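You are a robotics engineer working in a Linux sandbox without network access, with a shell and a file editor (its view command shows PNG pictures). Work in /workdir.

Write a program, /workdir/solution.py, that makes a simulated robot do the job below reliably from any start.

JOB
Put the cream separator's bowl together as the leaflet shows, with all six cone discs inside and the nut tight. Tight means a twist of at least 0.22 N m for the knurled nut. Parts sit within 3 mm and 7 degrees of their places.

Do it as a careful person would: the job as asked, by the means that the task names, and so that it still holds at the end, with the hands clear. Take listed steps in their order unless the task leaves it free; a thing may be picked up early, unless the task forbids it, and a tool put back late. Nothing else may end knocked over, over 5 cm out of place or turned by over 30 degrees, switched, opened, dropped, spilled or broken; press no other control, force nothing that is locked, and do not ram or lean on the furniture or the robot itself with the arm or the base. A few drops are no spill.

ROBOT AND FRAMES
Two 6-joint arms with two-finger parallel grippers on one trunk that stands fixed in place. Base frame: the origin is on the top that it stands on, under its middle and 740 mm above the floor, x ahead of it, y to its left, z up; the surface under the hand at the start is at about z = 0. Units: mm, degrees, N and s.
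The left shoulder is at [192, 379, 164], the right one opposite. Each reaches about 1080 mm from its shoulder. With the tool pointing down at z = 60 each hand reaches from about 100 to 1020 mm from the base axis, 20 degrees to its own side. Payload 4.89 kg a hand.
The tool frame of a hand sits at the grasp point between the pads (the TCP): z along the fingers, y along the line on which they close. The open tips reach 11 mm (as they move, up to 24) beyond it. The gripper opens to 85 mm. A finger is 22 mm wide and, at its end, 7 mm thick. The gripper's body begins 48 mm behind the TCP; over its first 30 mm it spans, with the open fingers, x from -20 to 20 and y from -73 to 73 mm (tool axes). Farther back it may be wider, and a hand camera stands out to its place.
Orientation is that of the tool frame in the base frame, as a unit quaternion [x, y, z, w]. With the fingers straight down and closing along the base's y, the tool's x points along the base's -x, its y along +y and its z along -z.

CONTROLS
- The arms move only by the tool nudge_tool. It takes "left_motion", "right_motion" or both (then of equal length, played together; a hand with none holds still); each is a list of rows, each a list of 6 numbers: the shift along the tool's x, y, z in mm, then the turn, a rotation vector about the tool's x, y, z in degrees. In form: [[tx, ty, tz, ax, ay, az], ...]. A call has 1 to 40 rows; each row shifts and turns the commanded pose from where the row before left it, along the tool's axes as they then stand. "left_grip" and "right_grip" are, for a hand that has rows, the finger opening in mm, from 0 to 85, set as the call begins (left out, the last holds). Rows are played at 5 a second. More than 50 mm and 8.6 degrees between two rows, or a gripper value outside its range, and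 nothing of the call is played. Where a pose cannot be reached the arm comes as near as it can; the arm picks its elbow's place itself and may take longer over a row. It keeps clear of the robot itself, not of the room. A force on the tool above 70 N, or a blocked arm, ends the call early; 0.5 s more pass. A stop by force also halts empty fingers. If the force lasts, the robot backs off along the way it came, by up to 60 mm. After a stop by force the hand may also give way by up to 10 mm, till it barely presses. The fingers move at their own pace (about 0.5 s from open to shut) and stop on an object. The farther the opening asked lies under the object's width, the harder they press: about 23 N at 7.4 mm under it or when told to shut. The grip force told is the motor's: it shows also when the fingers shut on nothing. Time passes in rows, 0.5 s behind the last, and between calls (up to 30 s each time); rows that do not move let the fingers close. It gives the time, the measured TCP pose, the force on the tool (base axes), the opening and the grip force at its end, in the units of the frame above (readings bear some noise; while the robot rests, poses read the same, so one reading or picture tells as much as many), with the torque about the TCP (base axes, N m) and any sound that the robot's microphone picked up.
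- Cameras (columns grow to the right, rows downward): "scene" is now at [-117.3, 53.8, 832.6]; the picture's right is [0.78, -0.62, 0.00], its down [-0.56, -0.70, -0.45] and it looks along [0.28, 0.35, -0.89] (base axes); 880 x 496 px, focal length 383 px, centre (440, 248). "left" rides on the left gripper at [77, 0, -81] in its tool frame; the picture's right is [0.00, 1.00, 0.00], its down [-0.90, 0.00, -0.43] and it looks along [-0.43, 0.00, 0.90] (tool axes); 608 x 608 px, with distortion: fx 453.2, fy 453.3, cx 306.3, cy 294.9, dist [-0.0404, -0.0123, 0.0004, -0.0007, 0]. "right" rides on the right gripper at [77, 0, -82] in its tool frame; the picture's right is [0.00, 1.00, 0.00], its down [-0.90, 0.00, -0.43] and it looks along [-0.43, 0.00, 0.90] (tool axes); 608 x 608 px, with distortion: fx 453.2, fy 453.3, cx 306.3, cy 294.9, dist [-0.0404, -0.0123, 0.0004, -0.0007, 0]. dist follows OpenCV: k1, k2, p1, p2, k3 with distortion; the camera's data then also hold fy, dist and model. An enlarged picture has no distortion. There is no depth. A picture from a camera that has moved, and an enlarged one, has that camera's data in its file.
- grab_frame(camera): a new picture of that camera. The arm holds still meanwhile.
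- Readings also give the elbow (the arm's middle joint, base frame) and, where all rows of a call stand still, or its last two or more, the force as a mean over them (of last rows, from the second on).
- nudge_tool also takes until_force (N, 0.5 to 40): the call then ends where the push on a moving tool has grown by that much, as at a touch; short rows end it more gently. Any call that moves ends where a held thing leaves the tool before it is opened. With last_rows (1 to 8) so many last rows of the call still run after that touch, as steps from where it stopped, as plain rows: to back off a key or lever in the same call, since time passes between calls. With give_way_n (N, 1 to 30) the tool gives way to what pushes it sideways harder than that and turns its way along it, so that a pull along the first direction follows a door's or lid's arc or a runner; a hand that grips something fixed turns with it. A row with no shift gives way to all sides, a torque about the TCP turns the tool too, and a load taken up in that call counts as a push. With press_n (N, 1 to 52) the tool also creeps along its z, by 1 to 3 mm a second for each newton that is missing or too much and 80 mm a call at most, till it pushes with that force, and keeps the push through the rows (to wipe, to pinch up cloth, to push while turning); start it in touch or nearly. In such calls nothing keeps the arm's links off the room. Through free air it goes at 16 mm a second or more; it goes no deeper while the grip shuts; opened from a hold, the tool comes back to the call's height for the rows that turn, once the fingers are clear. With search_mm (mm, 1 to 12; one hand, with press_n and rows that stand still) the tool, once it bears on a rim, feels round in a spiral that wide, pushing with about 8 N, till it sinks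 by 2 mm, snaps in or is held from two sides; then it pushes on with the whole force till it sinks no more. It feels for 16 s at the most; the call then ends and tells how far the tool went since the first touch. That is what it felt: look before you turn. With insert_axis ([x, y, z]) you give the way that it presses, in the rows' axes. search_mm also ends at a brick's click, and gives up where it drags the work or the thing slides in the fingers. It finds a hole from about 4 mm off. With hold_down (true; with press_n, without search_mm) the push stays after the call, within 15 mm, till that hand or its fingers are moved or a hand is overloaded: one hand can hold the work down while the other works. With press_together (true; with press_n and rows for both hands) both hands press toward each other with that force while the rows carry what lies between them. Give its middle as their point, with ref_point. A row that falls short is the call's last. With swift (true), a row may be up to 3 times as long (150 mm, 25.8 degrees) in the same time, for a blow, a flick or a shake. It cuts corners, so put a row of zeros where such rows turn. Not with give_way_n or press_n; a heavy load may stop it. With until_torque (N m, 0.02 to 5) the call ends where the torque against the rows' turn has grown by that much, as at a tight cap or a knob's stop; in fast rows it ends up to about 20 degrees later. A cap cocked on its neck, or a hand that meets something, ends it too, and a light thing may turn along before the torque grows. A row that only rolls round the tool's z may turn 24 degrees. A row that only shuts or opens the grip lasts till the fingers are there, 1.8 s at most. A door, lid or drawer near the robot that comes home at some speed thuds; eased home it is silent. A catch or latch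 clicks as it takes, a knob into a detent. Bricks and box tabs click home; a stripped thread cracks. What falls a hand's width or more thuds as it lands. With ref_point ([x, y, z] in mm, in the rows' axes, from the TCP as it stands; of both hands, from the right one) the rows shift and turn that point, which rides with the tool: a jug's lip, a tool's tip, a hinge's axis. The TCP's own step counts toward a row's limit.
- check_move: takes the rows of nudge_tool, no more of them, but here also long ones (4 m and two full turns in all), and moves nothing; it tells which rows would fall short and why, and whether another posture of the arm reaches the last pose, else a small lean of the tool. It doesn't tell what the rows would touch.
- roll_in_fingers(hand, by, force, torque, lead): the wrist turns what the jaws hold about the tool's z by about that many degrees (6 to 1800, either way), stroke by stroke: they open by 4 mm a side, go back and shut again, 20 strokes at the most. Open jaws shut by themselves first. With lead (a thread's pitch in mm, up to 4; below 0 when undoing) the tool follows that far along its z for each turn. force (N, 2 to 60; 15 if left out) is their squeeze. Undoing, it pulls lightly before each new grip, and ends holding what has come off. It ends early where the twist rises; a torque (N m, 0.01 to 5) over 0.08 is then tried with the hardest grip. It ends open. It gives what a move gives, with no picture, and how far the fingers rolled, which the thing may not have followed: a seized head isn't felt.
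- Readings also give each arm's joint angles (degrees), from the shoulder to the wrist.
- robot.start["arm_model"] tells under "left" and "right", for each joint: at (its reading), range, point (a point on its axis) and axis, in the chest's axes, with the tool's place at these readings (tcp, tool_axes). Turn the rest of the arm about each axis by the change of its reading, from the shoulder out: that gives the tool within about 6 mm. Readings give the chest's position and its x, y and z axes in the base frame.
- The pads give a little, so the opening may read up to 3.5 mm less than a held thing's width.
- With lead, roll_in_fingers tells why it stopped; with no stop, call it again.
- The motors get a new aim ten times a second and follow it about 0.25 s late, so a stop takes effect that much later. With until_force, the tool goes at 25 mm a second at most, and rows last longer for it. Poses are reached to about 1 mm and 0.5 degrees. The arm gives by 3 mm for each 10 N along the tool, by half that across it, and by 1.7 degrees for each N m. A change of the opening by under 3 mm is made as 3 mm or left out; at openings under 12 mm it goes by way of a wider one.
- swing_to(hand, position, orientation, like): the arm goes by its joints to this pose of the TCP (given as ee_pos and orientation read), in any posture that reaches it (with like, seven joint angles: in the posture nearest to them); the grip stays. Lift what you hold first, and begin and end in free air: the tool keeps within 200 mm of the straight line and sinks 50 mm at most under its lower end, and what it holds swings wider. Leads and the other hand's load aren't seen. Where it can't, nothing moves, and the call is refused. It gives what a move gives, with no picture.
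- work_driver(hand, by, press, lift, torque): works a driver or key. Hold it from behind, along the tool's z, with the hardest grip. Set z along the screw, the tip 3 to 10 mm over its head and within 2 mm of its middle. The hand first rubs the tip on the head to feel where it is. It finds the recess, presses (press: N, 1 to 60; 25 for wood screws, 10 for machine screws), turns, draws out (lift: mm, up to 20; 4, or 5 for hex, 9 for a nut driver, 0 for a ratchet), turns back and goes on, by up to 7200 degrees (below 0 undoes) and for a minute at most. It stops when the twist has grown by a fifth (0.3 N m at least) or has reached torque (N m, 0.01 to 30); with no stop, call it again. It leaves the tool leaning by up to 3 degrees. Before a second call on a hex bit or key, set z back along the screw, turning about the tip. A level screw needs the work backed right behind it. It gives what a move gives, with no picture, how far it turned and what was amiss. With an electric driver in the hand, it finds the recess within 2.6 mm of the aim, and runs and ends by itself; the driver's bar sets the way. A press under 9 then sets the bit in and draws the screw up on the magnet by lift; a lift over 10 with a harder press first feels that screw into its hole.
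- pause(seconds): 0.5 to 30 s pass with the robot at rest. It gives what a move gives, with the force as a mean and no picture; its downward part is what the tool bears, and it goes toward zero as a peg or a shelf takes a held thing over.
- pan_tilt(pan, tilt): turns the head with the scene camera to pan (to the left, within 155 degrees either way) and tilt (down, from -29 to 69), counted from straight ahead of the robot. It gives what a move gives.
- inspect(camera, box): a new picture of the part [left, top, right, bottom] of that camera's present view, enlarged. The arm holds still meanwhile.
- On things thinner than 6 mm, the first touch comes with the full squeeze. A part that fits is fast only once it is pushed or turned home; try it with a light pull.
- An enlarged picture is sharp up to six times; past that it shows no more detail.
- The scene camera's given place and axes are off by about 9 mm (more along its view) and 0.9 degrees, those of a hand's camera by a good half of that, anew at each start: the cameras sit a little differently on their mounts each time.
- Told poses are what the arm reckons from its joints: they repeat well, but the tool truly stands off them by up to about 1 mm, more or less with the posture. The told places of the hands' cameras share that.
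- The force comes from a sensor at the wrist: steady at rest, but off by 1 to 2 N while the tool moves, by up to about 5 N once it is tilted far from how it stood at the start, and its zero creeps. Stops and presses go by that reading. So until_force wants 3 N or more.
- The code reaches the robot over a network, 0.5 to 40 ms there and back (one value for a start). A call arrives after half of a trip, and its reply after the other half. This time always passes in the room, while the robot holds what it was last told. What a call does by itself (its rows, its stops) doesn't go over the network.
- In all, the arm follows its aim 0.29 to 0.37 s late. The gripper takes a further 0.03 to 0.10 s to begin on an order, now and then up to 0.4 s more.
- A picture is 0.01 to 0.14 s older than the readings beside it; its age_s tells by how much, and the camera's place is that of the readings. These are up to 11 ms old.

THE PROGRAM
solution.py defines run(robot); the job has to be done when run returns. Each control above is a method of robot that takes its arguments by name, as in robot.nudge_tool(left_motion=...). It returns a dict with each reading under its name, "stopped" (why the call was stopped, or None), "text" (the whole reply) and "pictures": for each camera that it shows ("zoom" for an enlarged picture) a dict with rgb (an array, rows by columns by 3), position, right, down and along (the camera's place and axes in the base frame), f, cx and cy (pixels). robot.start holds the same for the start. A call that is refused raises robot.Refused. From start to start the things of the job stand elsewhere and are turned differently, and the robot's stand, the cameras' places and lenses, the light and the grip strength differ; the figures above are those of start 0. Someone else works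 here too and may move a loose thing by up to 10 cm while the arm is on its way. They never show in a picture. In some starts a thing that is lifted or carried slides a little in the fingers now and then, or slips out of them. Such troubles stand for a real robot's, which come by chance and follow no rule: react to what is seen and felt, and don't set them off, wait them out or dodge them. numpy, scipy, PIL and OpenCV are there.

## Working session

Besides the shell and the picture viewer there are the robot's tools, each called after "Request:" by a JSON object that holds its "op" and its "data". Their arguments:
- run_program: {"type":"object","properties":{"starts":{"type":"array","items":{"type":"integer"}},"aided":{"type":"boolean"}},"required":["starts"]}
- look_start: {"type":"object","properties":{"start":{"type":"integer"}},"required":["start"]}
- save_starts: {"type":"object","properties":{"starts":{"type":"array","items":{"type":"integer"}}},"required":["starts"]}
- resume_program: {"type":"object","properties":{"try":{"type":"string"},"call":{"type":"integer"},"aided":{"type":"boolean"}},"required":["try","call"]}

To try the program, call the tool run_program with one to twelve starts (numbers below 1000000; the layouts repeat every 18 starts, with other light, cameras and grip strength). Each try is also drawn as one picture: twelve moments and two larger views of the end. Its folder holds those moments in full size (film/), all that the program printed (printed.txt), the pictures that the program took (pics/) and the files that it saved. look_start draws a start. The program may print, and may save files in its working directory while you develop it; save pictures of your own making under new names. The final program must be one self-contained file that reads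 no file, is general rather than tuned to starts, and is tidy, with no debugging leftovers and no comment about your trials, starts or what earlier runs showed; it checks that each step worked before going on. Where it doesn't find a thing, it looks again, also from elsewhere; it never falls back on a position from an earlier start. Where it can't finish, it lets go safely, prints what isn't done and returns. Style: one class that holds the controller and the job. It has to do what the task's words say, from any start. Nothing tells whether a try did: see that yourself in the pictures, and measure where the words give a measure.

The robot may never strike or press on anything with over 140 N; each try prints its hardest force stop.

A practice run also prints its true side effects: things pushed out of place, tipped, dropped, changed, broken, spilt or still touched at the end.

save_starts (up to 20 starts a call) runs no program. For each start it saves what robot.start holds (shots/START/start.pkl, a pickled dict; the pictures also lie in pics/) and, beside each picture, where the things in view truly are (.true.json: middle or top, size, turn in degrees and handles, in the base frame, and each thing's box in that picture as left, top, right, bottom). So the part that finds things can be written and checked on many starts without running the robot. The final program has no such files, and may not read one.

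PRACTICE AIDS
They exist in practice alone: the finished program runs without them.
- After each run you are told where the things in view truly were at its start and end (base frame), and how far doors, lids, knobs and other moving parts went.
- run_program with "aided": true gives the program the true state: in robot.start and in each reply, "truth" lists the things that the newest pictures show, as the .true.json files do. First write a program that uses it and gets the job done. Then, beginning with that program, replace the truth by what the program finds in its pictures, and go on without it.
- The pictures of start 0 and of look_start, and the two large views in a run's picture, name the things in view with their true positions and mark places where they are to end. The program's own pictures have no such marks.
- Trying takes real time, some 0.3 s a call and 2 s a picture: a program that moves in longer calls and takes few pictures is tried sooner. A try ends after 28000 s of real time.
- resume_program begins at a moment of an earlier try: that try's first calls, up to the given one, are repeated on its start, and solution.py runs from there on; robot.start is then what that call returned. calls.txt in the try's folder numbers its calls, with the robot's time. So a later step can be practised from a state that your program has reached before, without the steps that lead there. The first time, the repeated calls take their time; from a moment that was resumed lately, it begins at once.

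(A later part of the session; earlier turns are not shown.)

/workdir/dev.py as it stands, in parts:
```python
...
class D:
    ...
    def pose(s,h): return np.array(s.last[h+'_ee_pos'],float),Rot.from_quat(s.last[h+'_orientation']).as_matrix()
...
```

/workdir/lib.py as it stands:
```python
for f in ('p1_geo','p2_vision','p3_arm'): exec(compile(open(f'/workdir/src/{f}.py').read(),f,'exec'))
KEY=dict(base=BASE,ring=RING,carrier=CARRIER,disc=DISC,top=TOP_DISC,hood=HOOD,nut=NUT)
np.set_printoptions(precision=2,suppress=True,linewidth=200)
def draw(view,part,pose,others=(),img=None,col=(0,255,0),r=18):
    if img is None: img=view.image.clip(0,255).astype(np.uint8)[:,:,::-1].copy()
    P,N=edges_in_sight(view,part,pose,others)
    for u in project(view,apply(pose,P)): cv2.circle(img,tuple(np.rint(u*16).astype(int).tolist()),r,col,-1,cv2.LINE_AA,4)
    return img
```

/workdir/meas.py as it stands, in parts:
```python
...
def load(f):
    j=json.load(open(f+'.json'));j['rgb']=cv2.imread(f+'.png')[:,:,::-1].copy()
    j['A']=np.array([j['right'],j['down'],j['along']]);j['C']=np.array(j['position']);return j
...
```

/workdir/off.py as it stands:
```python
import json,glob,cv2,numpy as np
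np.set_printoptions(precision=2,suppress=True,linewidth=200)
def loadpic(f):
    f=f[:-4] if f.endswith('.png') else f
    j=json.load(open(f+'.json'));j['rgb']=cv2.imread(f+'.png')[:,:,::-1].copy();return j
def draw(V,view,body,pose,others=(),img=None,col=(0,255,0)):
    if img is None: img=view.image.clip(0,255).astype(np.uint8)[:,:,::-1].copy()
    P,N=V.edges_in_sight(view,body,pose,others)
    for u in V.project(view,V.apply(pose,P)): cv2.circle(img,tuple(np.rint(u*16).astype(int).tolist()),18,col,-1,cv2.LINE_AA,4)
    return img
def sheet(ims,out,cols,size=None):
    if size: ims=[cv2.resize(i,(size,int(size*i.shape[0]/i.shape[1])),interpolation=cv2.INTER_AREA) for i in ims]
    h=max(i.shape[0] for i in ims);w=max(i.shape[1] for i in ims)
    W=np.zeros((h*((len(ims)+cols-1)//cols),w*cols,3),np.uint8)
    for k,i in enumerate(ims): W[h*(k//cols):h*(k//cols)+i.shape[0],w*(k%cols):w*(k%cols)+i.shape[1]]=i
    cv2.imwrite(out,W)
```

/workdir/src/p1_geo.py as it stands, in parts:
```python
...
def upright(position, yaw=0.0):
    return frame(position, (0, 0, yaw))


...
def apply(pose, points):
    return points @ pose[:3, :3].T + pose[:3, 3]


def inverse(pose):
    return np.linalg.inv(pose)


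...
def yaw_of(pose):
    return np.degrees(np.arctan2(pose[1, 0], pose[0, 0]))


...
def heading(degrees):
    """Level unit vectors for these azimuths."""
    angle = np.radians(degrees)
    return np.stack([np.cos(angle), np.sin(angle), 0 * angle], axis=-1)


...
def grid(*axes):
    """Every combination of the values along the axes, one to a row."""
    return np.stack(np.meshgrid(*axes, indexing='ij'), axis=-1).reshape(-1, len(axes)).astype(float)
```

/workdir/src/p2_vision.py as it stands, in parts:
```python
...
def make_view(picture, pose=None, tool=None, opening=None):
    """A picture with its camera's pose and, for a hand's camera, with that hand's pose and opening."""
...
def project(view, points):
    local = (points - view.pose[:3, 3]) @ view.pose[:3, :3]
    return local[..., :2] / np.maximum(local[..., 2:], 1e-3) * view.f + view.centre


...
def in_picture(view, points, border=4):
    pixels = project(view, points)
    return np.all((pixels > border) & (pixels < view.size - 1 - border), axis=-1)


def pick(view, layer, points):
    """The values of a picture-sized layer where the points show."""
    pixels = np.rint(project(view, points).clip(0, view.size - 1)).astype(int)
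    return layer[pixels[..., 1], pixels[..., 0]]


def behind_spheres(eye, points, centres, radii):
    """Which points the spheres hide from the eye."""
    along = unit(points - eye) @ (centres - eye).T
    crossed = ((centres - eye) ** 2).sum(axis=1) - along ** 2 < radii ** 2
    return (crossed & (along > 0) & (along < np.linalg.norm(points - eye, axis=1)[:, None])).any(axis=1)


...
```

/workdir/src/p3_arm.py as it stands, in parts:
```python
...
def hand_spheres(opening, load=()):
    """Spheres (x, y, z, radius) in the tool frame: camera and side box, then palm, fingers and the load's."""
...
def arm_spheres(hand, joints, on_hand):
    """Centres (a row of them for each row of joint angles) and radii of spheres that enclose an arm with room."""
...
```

Request:
{"op": "run_program", "data": {"starts": [134,117,118,119,120,121,122,123,124,125], "aided": true}}

```text
start 134: the program ran to its end; ended at 5 s after 12 calls; force stops 0; side effects: none; picture: runs/018_start134/film.png
truly, at the start (base frame, mm): cone disc middle [345.0, 382.0, 36.0], turned -135.0 degrees; cone disc middle [413.0, 450.0, 36.0], turned -124.0 degrees; cone disc middle [481.0, 518.0, 36.0], turned -113.0 degrees; cone disc middle [413.0, 314.0, 36.0], turned -102.0 degrees; cone disc middle [481.0, 382.0, 36.0], turned -91.0 degrees; cone disc middle [549.0, 450.0, 36.0], turned -80.0 degrees; top disc middle [-26.0, 193.0, 17.0], turned 70.0 degrees; sealing ring middle [247.0, 120.0, 17.0], turned -135.0 degrees; bowl hood middle [118.0, 227.0, 36.0], turned -70.0 degrees; knurled nut middle [278.0, 246.0, 8.0], turned -26.0 degrees; leaflet middle [588.0, 142.0, 133.0], turned -139.0 degrees
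truly, at the end (base frame, mm): cone disc middle [345.0, 382.0, 36.0], turned -135.0 degrees; cone disc middle [413.0, 450.0, 36.0], turned -124.0 degrees; cone disc middle [481.0, 518.0, 36.0], turned -113.0 degrees; cone disc middle [413.0, 314.0, 36.0], turned -102.0 degrees; cone disc middle [481.0, 382.0, 36.0], turned -91.0 degrees; cone disc middle [549.0, 450.0, 36.0], turned -80.0 degrees; top disc middle [-26.0, 193.0, 17.0], turned 70.0 degrees; sealing ring middle [247.0, 120.0, 17.0], turned -135.0 degrees; bowl hood middle [118.0, 227.0, 36.0], turned -70.0 degrees; knurled nut middle [278.0, 246.0, 8.0], turned -26.0 degrees; leaflet middle [588.0, 142.0, 133.0], turned -139.0 degrees

start 117: the program ran to its end; ended at 5 s after 12 calls; force stops 0; side effects: none; picture: runs/018_start117/film.png
truly, at the start (base frame, mm): separator bowl base middle [341.0, 196.0, 52.0], turned -112.0 degrees; cone disc middle [345.0, 382.0, 36.0], turned -135.0 degrees; cone disc middle [413.0, 450.0, 36.0], turned -124.0 degrees; cone disc middle [481.0, 518.0, 36.0], turned -113.0 degrees; cone disc middle [413.0, 314.0, 36.0], turned -102.0 degrees; cone disc middle [481.0, 382.0, 36.0], turned -91.0 degrees; cone disc middle [549.0, 450.0, 36.0], turned -80.0 degrees; disc carrier middle [114.0, 157.0, 25.0], turned -35.0 degrees; top disc middle [15.0, 216.0, 17.0], turned 37.0 degrees; sealing ring middle [247.0, 120.0, 17.0], turned -135.0 degrees; bowl hood middle [223.0, 301.0, 36.0], turned -151.0 degrees; knurled nut middle [101.0, 49.0, 8.0], turned -157.0 degrees; leaflet middle [562.0, 82.0, 133.0], turned -131.0 degrees
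truly, at the end (base frame, mm): separator bowl base middle [341.0, 196.0, 52.0], turned -112.0 degrees; cone disc middle [345.0, 382.0, 36.0], turned -135.0 degrees; cone disc middle [413.0, 450.0, 36.0], turned -124.0 degrees; cone disc middle [481.0, 518.0, 36.0], turned -113.0 degrees; cone disc middle [413.0, 314.0, 36.0], turned -102.0 degrees; cone disc middle [481.0, 382.0, 36.0], turned -91.0 degrees; cone disc middle [549.0, 450.0, 36.0], turned -80.0 degrees; disc carrier middle [114.0, 157.0, 25.0], turned -35.0 degrees; top disc middle [15.0, 216.0, 17.0], turned 37.0 degrees; sealing ring middle [247.0, 120.0, 17.0], turned -135.0 degrees; bowl hood middle [223.0, 301.0, 36.0], turned -151.0 degrees; knurled nut middle [101.0, 49.0, 8.0], turned -157.0 degrees; leaflet middle [562.0, 82.0, 133.0], turned -131.0 degrees

start 118: the program ran to its end; ended at 5 s after 12 calls; force stops 0; side effects: none; picture: runs/018_start118/film.png
truly, at the start (base frame, mm): separator bowl base middle [273.0, 19.0, 52.0], turned 5.0 degrees; cone disc middle [224.0, 164.0, 36.0], turned -90.0 degrees; cone disc middle [224.0, 260.0, 36.0], turned -79.0 degrees; cone disc middle [320.0, 164.0, 36.0], turned -57.0 degrees; cone disc middle [320.0, 260.0, 36.0], turned -46.0 degrees; cone disc middle [320.0, 356.0, 36.0], turned -35.0 degrees; disc carrier middle [184.0, -111.0, 25.0], turned 48.0 degrees; top disc middle [139.0, 37.0, 17.0], turned -113.0 degrees; sealing ring middle [340.0, -90.0, 17.0], turned -90.0 degrees; bowl hood middle [372.0, -333.0, 36.0], turned 42.0 degrees; knurled nut middle [282.0, -205.0, 8.0], turned 55.0 degrees; leaflet middle [575.0, 122.0, 133.0], turned -76.0 degrees
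truly, at the end (base frame, mm): separator bowl base middle [273.0, 19.0, 52.0], turned 5.0 degrees; cone disc middle [224.0, 164.0, 36.0], turned -90.0 degrees; cone disc middle [224.0, 260.0, 36.0], turned -79.0 degrees; cone disc middle [320.0, 164.0, 36.0], turned -57.0 degrees; cone disc middle [320.0, 260.0, 36.0], turned -46.0 degrees; cone disc middle [320.0, 356.0, 36.0], turned -35.0 degrees; disc carrier middle [184.0, -111.0, 25.0], turned 48.0 degrees; top disc middle [139.0, 37.0, 17.0], turned -113.0 degrees; sealing ring middle [340.0, -90.0, 17.0], turned -90.0 degrees; bowl hood middle [372.0, -333.0, 36.0], turned 42.0 degrees; knurled nut middle [282.0, -205.0, 8.0], turned 55.0 degrees; leaflet middle [575.0, 122.0, 133.0], turned -76.0 degrees

start 119: the program ran to its end; ended at 5 s after 12 calls; force stops 0; side effects: none; picture: runs/018_start119/film.png
truly, at the start (base frame, mm): separator bowl base middle [310.0, 240.0, 52.0], turned 28.0 degrees; cone disc middle [345.0, 382.0, 36.0], turned -135.0 degrees; cone disc middle [413.0, 450.0, 36.0], turned -124.0 degrees; cone disc middle [481.0, 518.0, 36.0], turned -113.0 degrees; cone disc middle [413.0, 314.0, 36.0], turned -102.0 degrees; cone disc middle [481.0, 382.0, 36.0], turned -91.0 degrees; cone disc middle [549.0, 450.0, 36.0], turned -80.0 degrees; disc carrier middle [188.0, 310.0, 25.0], turned 105.0 degrees; top disc middle [133.0, 76.0, 17.0], turned -117.0 degrees; sealing ring middle [247.0, 120.0, 17.0], turned -135.0 degrees; bowl hood middle [257.0, -69.0, 36.0], turned -109.0 degrees; knurled nut middle [164.0, 225.0, 8.0], turned 19.0 degrees; leaflet middle [574.0, 120.0, 133.0], turned -130.0 degrees
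truly, at the end (base frame, mm): separator bowl base middle [310.0, 240.0, 52.0], turned 28.0 degrees; cone disc middle [345.0, 382.0, 36.0], turned -135.0 degrees; cone disc middle [413.0, 450.0, 36.0], turned -124.0 degrees; cone disc middle [481.0, 518.0, 36.0], turned -113.0 degrees; cone disc middle [413.0, 314.0, 36.0], turned -102.0 degrees; cone disc middle [481.0, 382.0, 36.0], turned -91.0 degrees; cone disc middle [549.0, 450.0, 36.0], turned -80.0 degrees; disc carrier middle [188.0, 310.0, 25.0], turned 105.0 degrees; top disc middle [133.0, 76.0, 17.0], turned -117.0 degrees; sealing ring middle [247.0, 120.0, 17.0], turned -135.0 degrees; bowl hood middle [257.0, -69.0, 36.0], turned -109.0 degrees; knurled nut middle [164.0, 225.0, 8.0], turned 19.0 degrees; leaflet middle [574.0, 120.0, 133.0], turned -130.0 degrees

start 120: the program ran to its end; ended at 5 s after 12 calls; force stops 0; side effects: none; picture: runs/018_start120/film.png
truly, at the start (base frame, mm): separator bowl base middle [290.0, 284.0, 52.0], turned -131.0 degrees; cone disc middle [345.0, 382.0, 36.0], turned -135.0 degrees; cone disc middle [413.0, 450.0, 36.0], turned -124.0 degrees; cone disc middle [481.0, 518.0, 36.0], turned -113.0 degrees; cone disc middle [413.0, 314.0, 36.0], turned -102.0 degrees; cone disc middle [481.0, 382.0, 36.0], turned -91.0 degrees; cone disc middle [549.0, 450.0, 36.0], turned -80.0 degrees; disc carrier middle [141.0, 253.0, 25.0], turned -73.0 degrees; top disc middle [349.0, 175.0, 17.0], turned -154.0 degrees; sealing ring middle [247.0, 120.0, 17.0], turned -135.0 degrees; bowl hood middle [161.0, -13.0, 36.0], turned 92.0 degrees; leaflet middle [506.0, 54.0, 133.0], turned -139.0 degrees
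truly, at the end (base frame, mm): separator bowl base middle [290.0, 284.0, 52.0], turned -131.0 degrees; cone disc middle [345.0, 382.0, 36.0], turned -135.0 degrees; cone disc middle [413.0, 450.0, 36.0], turned -124.0 degrees; cone disc middle [481.0, 518.0, 36.0], turned -113.0 degrees; cone disc middle [413.0, 314.0, 36.0], turned -102.0 degrees; cone disc middle [481.0, 382.0, 36.0], turned -91.0 degrees; cone disc middle [549.0, 450.0, 36.0], turned -80.0 degrees; disc carrier middle [141.0, 253.0, 25.0], turned -73.0 degrees; top disc middle [349.0, 175.0, 17.0], turned -154.0 degrees; sealing ring middle [247.0, 120.0, 17.0], turned -135.0 degrees; bowl hood middle [161.0, -13.0, 36.0], turned 92.0 degrees; leaflet middle [506.0, 54.0, 133.0], turned -139.0 degrees

start 121: the program ran to its end; ended at 5 s after 12 calls; force stops 0; side effects: none; picture: runs/018_start121/film.png
truly, at the start (base frame, mm): separator bowl base middle [171.0, 162.0, 52.0], turned 162.0 degrees; cone disc middle [224.0, 264.0, 36.0], turned -90.0 degrees; cone disc middle [224.0, 360.0, 36.0], turned -79.0 degrees; cone disc middle [320.0, 264.0, 36.0], turned -57.0 degrees; cone disc middle [320.0, 360.0, 36.0], turned -46.0 degrees; disc carrier middle [317.0, 148.0, 25.0], turned -91.0 degrees; top disc middle [178.0, 51.0, 17.0], turned 86.0 degrees; sealing ring middle [340.0, 10.0, 17.0], turned -90.0 degrees; bowl hood middle [299.0, -203.0, 36.0], turned -28.0 degrees; knurled nut middle [218.0, -46.0, 8.0], turned -87.0 degrees; leaflet middle [572.0, 283.0, 133.0], turned -83.0 degrees
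truly, at the end (base frame, mm): separator bowl base middle [171.0, 162.0, 52.0], turned 162.0 degrees; cone disc middle [224.0, 264.0, 36.0], turned -90.0 degrees; cone disc middle [224.0, 360.0, 36.0], turned -79.0 degrees; cone disc middle [320.0, 264.0, 36.0], turned -57.0 degrees; cone disc middle [320.0, 360.0, 36.0], turned -46.0 degrees; disc carrier middle [317.0, 148.0, 25.0], turned -91.0 degrees; top disc middle [178.0, 51.0, 17.0], turned 86.0 degrees; sealing ring middle [340.0, 10.0, 17.0], turned -90.0 degrees; bowl hood middle [299.0, -203.0, 36.0], turned -28.0 degrees; knurled nut middle [218.0, -46.0, 8.0], turned -87.0 degrees; leaflet middle [572.0, 283.0, 133.0], turned -83.0 degrees

start 122: the program ran to its end; ended at 5 s after 12 calls; force stops 0; side effects: none; picture: runs/018_start122/film.png
truly, at the start (base frame, mm): separator bowl base middle [315.0, 231.0, 52.0], turned 73.0 degrees; cone disc middle [345.0, 382.0, 36.0], turned -135.0 degrees; cone disc middle [413.0, 450.0, 36.0], turned -124.0 degrees; cone disc middle [481.0, 518.0, 36.0], turned -113.0 degrees; cone disc middle [413.0, 314.0, 36.0], turned -102.0 degrees; cone disc middle [481.0, 382.0, 36.0], turned -91.0 degrees; cone disc middle [549.0, 450.0, 36.0], turned -80.0 degrees; disc carrier middle [206.0, 402.0, 25.0], turned 174.0 degrees; sealing ring middle [247.0, 120.0, 17.0], turned -135.0 degrees; bowl hood middle [230.0, -44.0, 36.0], turned -92.0 degrees; knurled nut middle [20.0, 258.0, 8.0], turned -148.0 degrees; leaflet middle [567.0, 139.0, 133.0], turned -130.0 degrees
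truly, at the end (base frame, mm): separator bowl base middle [315.0, 231.0, 52.0], turned 73.0 degrees; cone disc middle [345.0, 382.0, 36.0], turned -135.0 degrees; cone disc middle [413.0, 450.0, 36.0], turned -124.0 degrees; cone disc middle [481.0, 518.0, 36.0], turned -113.0 degrees; cone disc middle [413.0, 314.0, 36.0], turned -102.0 degrees; cone disc middle [481.0, 382.0, 36.0], turned -91.0 degrees; cone disc middle [549.0, 450.0, 36.0], turned -80.0 degrees; disc carrier middle [206.0, 402.0, 25.0], turned 174.0 degrees; sealing ring middle [247.0, 120.0, 17.0], turned -135.0 degrees; bowl hood middle [230.0, -44.0, 36.0], turned -92.0 degrees; knurled nut middle [20.0, 258.0, 8.0], turned -148.0 degrees; leaflet middle [567.0, 139.0, 133.0], turned -130.0 degrees

start 123: the program ran to its end; ended at 5 s after 12 calls; force stops 0; side effects: none; picture: runs/018_start123/film.png
truly, at the start (base frame, mm): separator bowl base middle [324.0, 227.0, 52.0], turned 154.0 degrees; cone disc middle [345.0, 382.0, 36.0], turned -135.0 degrees; cone disc middle [413.0, 450.0, 36.0], turned -124.0 degrees; cone disc middle [481.0, 518.0, 36.0], turned -113.0 degrees; cone disc middle [413.0, 314.0, 36.0], turned -102.0 degrees; cone disc middle [481.0, 382.0, 36.0], turned -91.0 degrees; cone disc middle [549.0, 450.0, 36.0], turned -80.0 degrees; disc carrier middle [466.0, 212.0, 25.0], turned -155.0 degrees; top disc middle [264.0, -12.0, 17.0], turned -166.0 degrees; sealing ring middle [247.0, 120.0, 17.0], turned -135.0 degrees; bowl hood middle [193.0, 296.0, 36.0], turned -179.0 degrees; knurled nut middle [122.0, 234.0, 8.0], turned -46.0 degrees; leaflet middle [579.0, 106.0, 133.0], turned -136.0 degrees
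truly, at the end (base frame, mm): separator bowl base middle [324.0, 227.0, 52.0], turned 154.0 degrees; cone disc middle [345.0, 382.0, 36.0], turned -135.0 degrees; cone disc middle [413.0, 450.0, 36.0], turned -124.0 degrees; cone disc middle [481.0, 518.0, 36.0], turned -113.0 degrees; cone disc middle [413.0, 314.0, 36.0], turned -102.0 degrees; cone disc middle [481.0, 382.0, 36.0], turned -91.0 degrees; cone disc middle [549.0, 450.0, 36.0], turned -80.0 degrees; disc carrier middle [466.0, 212.0, 25.0], turned -155.0 degrees; top disc middle [264.0, -12.0, 17.0], turned -166.0 degrees; sealing ring middle [247.0, 120.0, 17.0], turned -135.0 degrees; bowl hood middle [193.0, 296.0, 36.0], turned -179.0 degrees; knurled nut middle [122.0, 234.0, 8.0], turned -46.0 degrees; leaflet middle [579.0, 106.0, 133.0], turned -136.0 degrees

start 124: the program ran to its end; ended at 5 s after 12 calls; force stops 0; side effects: none; picture: runs/018_start124/film.png
truly, at the start (base frame, mm): cone disc middle [345.0, 382.0, 36.0], turned -135.0 degrees; cone disc middle [413.0, 450.0, 36.0], turned -124.0 degrees; cone disc middle [481.0, 518.0, 36.0], turned -113.0 degrees; cone disc middle [413.0, 314.0, 36.0], turned -102.0 degrees; cone disc middle [481.0, 382.0, 36.0], turned -91.0 degrees; cone disc middle [549.0, 450.0, 36.0], turned -80.0 degrees; disc carrier middle [152.0, 313.0, 25.0], turned -86.0 degrees; top disc middle [289.0, 287.0, 17.0], turned -103.0 degrees; sealing ring middle [247.0, 120.0, 17.0], turned -135.0 degrees; bowl hood middle [181.0, -74.0, 36.0], turned -51.0 degrees; knurled nut middle [15.0, 278.0, 8.0], turned 152.0 degrees; leaflet middle [520.0, 85.0, 133.0], turned -129.0 degrees
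truly, at the end (base frame, mm): cone disc middle [345.0, 382.0, 36.0], turned -135.0 degrees; cone disc middle [413.0, 450.0, 36.0], turned -124.0 degrees; cone disc middle [481.0, 518.0, 36.0], turned -113.0 degrees; cone disc middle [413.0, 314.0, 36.0], turned -102.0 degrees; cone disc middle [481.0, 382.0, 36.0], turned -91.0 degrees; cone disc middle [549.0, 450.0, 36.0], turned -80.0 degrees; disc carrier middle [152.0, 313.0, 25.0], turned -86.0 degrees; top disc middle [289.0, 287.0, 17.0], turned -103.0 degrees; sealing ring middle [247.0, 120.0, 17.0], turned -135.0 degrees; bowl hood middle [181.0, -74.0, 36.0], turned -51.0 degrees; knurled nut middle [15.0, 278.0, 8.0], turned 152.0 degrees; leaflet middle [520.0, 85.0, 133.0], turned -129.0 degrees

start 125: the program ran to its end; ended at 5 s after 12 calls; force stops 0; side effects: none; picture: runs/018_start125/film.png
truly, at the start (base frame, mm): separator bowl base middle [157.0, 283.0, 52.0], turned -150.0 degrees; cone disc middle [310.0, 346.0, 36.0], turned -135.0 degrees; cone disc middle [378.0, 414.0, 36.0], turned -124.0 degrees; cone disc middle [445.0, 482.0, 36.0], turned -113.0 degrees; cone disc middle [378.0, 279.0, 36.0], turned -102.0 degrees; cone disc middle [445.0, 346.0, 36.0], turned -91.0 degrees; cone disc middle [513.0, 414.0, 36.0], turned -80.0 degrees; disc carrier middle [248.0, 217.0, 25.0], turned 96.0 degrees; top disc middle [101.0, 137.0, 17.0], turned 13.0 degrees; sealing ring middle [212.0, 85.0, 17.0], turned -135.0 degrees; bowl hood middle [131.0, -62.0, 36.0], turned -134.0 degrees; knurled nut middle [-26.0, 105.0, 8.0], turned -128.0 degrees; leaflet middle [442.0, -26.0, 133.0], turned -140.0 degrees
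truly, at the end (base frame, mm): separator bowl base middle [157.0, 283.0, 52.0], turned -150.0 degrees; cone disc middle [310.0, 346.0, 36.0], turned -135.0 degrees; cone disc middle [378.0, 414.0, 36.0], turned -124.0 degrees; cone disc middle [445.0, 482.0, 36.0], turned -113.0 degrees; cone disc middle [378.0, 279.0, 36.0], turned -102.0 degrees; cone disc middle [445.0, 346.0, 36.0], turned -91.0 degrees; cone disc middle [513.0, 414.0, 36.0], turned -80.0 degrees; disc carrier middle [248.0, 217.0, 25.0], turned 96.0 degrees; top disc middle [101.0, 137.0, 17.0], turned 13.0 degrees; sealing ring middle [212.0, 85.0, 17.0], turned -135.0 degrees; bowl hood middle [131.0, -62.0, 36.0], turned -134.0 degrees; knurled nut middle [-26.0, 105.0, 8.0], turned -128.0 degrees; leaflet middle [442.0, -26.0, 133.0], turned -140.0 degrees
```

```bash
cd /workdir
python3 - <<'E'
import pickle,glob
from off import sheet
ims=[]
for f in sorted(glob.glob('runs/01[78]_*/data.pkl'))[::3]:
    d=pickle.load(open(f,'rb'));ims+=[p['rgb'][:,:,::-1] for p in d['wide']]
sheet(ims,'pics/g.png',3,520)
E
```

```text
(no output)
```

View /workdir/pics/g.png

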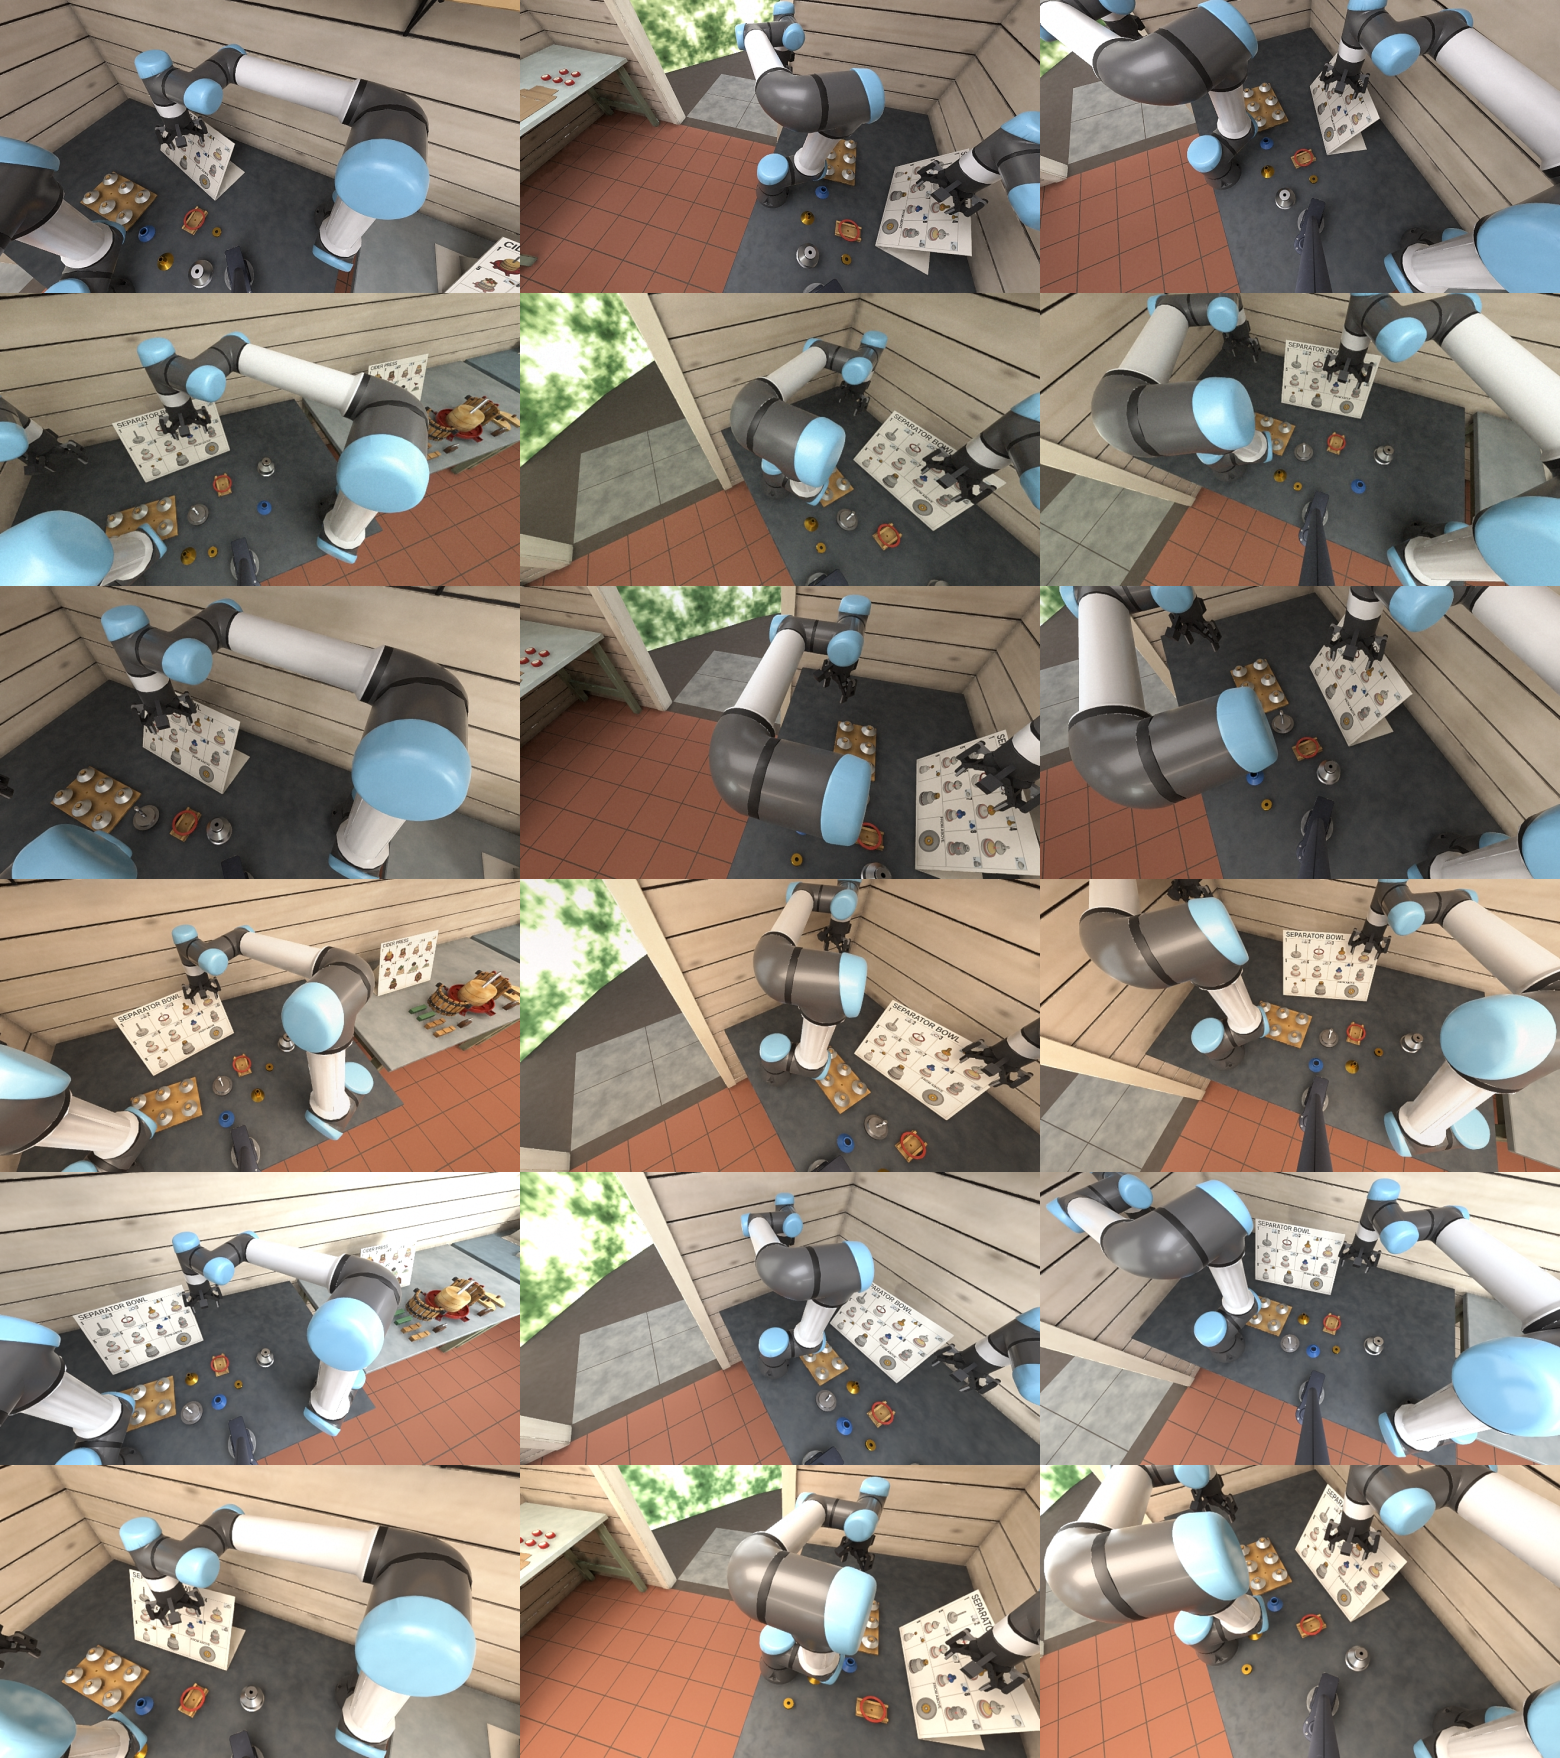

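```bash
cd /workdir; cat > src/p2b_room.py <<'E'
def bench_masks(view, cells, centres, radii):
    """Which ground cells show bare bench top and which show something else; those behind the spheres are neither."""
    shown = in_picture(view, cells)
    shown[shown] = ~behind_spheres(view.pose[:3, 3], cells[shown], centres, radii)
    colours = pick(view, view.smooth, cells)
    bench = np.median(colours[shown & (cells[:, 0] > 0) & (np.linalg.norm(cells, axis=1) < 330)], axis=0)
    ratio = np.log((colours + 5) / (bench + 5))
    bare = (abs(ratio.mean(axis=1)) < 0.45) & (np.ptp(ratio, axis=1) < 0.2)
    return shown & bare, shown & ~bare


def find_sides(views, centres, radii):
    """The bench's four sides as (outward normal, offset), from wide pictures."""
    step = 8.0
    axis = np.arange(-900, 1400, step)
    cells = grid(axis, axis, [0])
    bare, other = np.any([bench_masks(view, cells, centres, radii) for view in views], axis=0).reshape(2, len(axis), -1)
    top = cv2.morphologyEx(bare.astype(np.uint8), cv2.MORPH_OPEN, np.ones((7, 7), np.uint8))
    labels = cv2.connectedComponents(top)[1].ravel()
    top = (labels == np.bincount(labels[(labels > 0) & (np.linalg.norm(cells, axis=1) < 400)]).argmax())
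    rim = cells[top & (cv2.dilate((other & ~bare).astype(np.uint8), np.ones((3, 3), np.uint8)).ravel() > 0)]

    def straightness(azimuth):
        return sum((np.histogram(rim @ normal, np.arange(-2000, 2000, 12.0))[0] ** 2.0).sum()
                   for normal in heading(azimuth + np.array([0, 90])))

    sides = []
    for normal in heading(max(np.arange(0, 90, 0.5), key=straightness) + np.arange(0, 360, 90)):
        offsets = np.arange(*np.percentile(cells[top] @ normal, [90, 100]), 4.0)
        counts = (abs(rim @ normal - offsets[:, None]) < 10).sum(axis=1)
        sides.append((normal, offsets[counts.argmax()] + step / 2))
    return sides


def find_leaflet(views, centres, radii):
    """The pose of the standing leaflet, a bright sheet with bare bench along its foot, and how well it fits."""
    across, rise = grid(np.linspace(-0.93, 0.93, 9), [0.06, 0.25, 0.5, 0.75, 0.94]).T
    beside, low = grid([-1.08, 1.08], [0.03, 0.12, 0.22, 0.32]).T
    across, rise = np.r_[across, beside, np.linspace(-0.95, 0.95, 10)], np.r_[rise, low, np.full(10, -0.05)]
    marks = np.c_[across * LEAFLET.half_width, (rise - 1) * LEAFLET.half_depth, rise * LEAFLET.height]
    paper = (abs(across) < 1) & (rise > 0)
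    layers = []
    for view in views:
        rays = np.c_[(grid(*map(np.arange, view.size)) - view.centre) / view.f, np.ones(view.size.prod())]
        hidden = behind_spheres(np.zeros(3), 5000 * rays[::4], apply(inverse(view.pose), centres), radii).repeat(4)
        brightness = np.log(cv2.medianBlur(view.smooth.min(axis=2), 5) + 5)
        bench = np.median(pick(view, brightness, grid(np.arange(80, 400, 20), np.arange(-100, 250, 20), [0])))
        layers.append((2 * (brightness - bench - 0.6)).clip(-1, 1) * ~hidden.reshape(view.size).T)

    def scores(trials):
        facing = heading(trials[:, 2])[:, None]
        points = marks[:, :1] * facing + marks[:, 1:2] * np.cross(UP, facing) + marks[:, 2:] * UP
        points[..., :2] += trials[:, None, :2]
        values = np.mean([pick(view, layer, points) * in_picture(view, points) for view, layer in zip(views, layers)], 0)
        return (values[:, paper].mean(axis=1) - values[:, ~paper].mean(axis=1)) / 2

    trials = grid(np.arange(0, 900, 16), np.arange(-500, 700, 16), np.arange(-30, 31, 5))
    trials[:, 2] += np.degrees(np.arctan2(trials[:, 1], trials[:, 0]))
    trials = np.vstack([trials - [0, 0, turn] for turn in (90, 150)])
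    best = trials[np.concatenate([scores(some) for some in np.array_split(trials, 20)]).argmax()]
    trials = best + grid(np.arange(-20, 21, 4), np.arange(-20, 21, 4), np.arange(-6, 7))
    values = scores(trials)
    x, y, yaw = trials[values > values.max() - 0.01].mean(axis=0)
    return upright((x, y, 0), yaw), values.max()


E
sed -i "s/'p2_vision','p3_arm'/'p2_vision','p2b_room','p3_arm'/" lib.py
cat > t9.py <<'E'
from lib import *
import pickle,glob,time
from off import sheet
ims=[]
for f in sorted(glob.glob('runs/01[78]_*/data.pkl'),key=lambda f:int(f.split('start')[1][:3])%18):
    d=pickle.load(open(f,'rb'));s=int(f.split('start')[1][:3])
    sp=[arm_spheres(h,np.delete(d['start'][h+'_joint angles'],2),hand_spheres(85)) for h in HANDS]
    C=np.vstack([sp[0][0][0],sp[1][0][0],MAST[:,:3]]);R=np.r_[sp[0][1],sp[1][1],MAST[:,3]]
    views=[make_view(p) for p in d['wide']]
    t0=time.time();S=find_sides(views,C,R);t1=time.time();L,sc=find_leaflet(views,C,R)
    t=[t for t in d['start']['truth'] if t['name']=='leaflet'][0]
    print(s%18,[(round(np.degrees(np.arctan2(n[1],n[0]))),round(o)) for n,o in S],'leaf',L[:2,3]-t['centre'][:2],round(yaw_of(L)-t['yaw'],1),round(sc,2),'%.1f %.1f'%(t1-t0,time.time()-t1))
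    v=views[2];im=d['wide'][2]['rgb'][:,:,::-1].copy()
    for n,o in S:
        for u in project(v,n*o+np.cross(UP,n)*np.arange(-1200,1200,15.)[:,None]): cv2.circle(im,tuple(int(x) for x in u.clip(-9,999)),2,(0,255,0),-1)
    ims.append(im)
sheet(ims,'pics/g.png',4,440)
E
python3 t9.py
```

```text
0 [(44, 1175), (134, 325), (-136, 167), (-45, 540)] leaf [-14.67   1.33] 1.4 0.46 0.2 1.8
1 [(46, 1118), (136, 312), (-135, -6), (-44, 542)] leaf [-23.   7.] 0.6 0.54 0.1 1.6
2 [(0, 832), (90, 768), (180, 40), (-90, 696)] leaf [ 21.33 -13.67] -0.2 0.45 0.1 1.7
3 [(0, 776), (90, 560), (180, 48), (-90, 576)] leaf [  4.39 -18.91] 0.3 0.55 0.1 1.8
4 [(46, 1126), (136, 316), (-135, 28), (-44, 542)] leaf [-6.   -2.14] -0.3 0.59 0.1 1.7
5 [(45, 1134), (135, 314), (-135, 19), (-45, 571)] leaf [ 8.33 -1.33] 2.9 0.55 0.1 1.8
6 [(46, 1121), (136, 299), (-135, 185), (-44, 553)] leaf [-11.33 -11.  ] 0.4 0.57 0.1 1.6
7 [(45, 1132), (135, 302), (-135, 193), (-45, 561)] leaf [  6.67 -14.33] -0.1 0.6 0.1 1.8
8 [(46, 1063), (136, 301), (-135, 13), (-44, 535)] leaf [-51.  -22.5] -1.1 0.51 0.1 1.7
9 [(44, 1177), (134, 337), (-136, -4), (-45, 558)] leaf [14.31  7.23] 0.8 0.64 0.1 1.8
10 [(1, 812), (91, 770), (-179, 52), (-89, 400)] leaf [ 9.73 -1.27] 1.8 0.62 0.1 1.7
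11 [(47, 1131), (137, 310), (-133, 36), (-43, 565)] leaf [8.4 3.2] -0.9 0.57 0.1 1.8
12 [(44, 1115), (134, 311), (-136, 12), (-45, 540)] leaf [-8.18 -5.27] -0.4 0.56 0.2 1.8
13 [(0, 784), (90, 872), (180, 64), (-90, 552)] leaf [-8.    0.33] -1.1 0.6 0.1 1.8
14 [(46, 1119), (136, 305), (-135, 180), (-44, 542)] leaf [-2.33  5.  ] -0.8 0.68 0.2 1.8
15 [(44, 1004), (134, 312), (-136, 13), (-46, 553)] leaf [-12.71  -1.14] 1.3 0.49 0.1 1.8
16 [(46, 1159), (136, 286), (-134, 210), (-44, 585)] leaf [  3.2 -17.8] -0.3 0.5 0.1 1.7
17 [(44, 1078), (134, 308), (-136, 186), (-45, 558)] leaf [  0. -14.] 0.9 0.53 0.2 1.8
```

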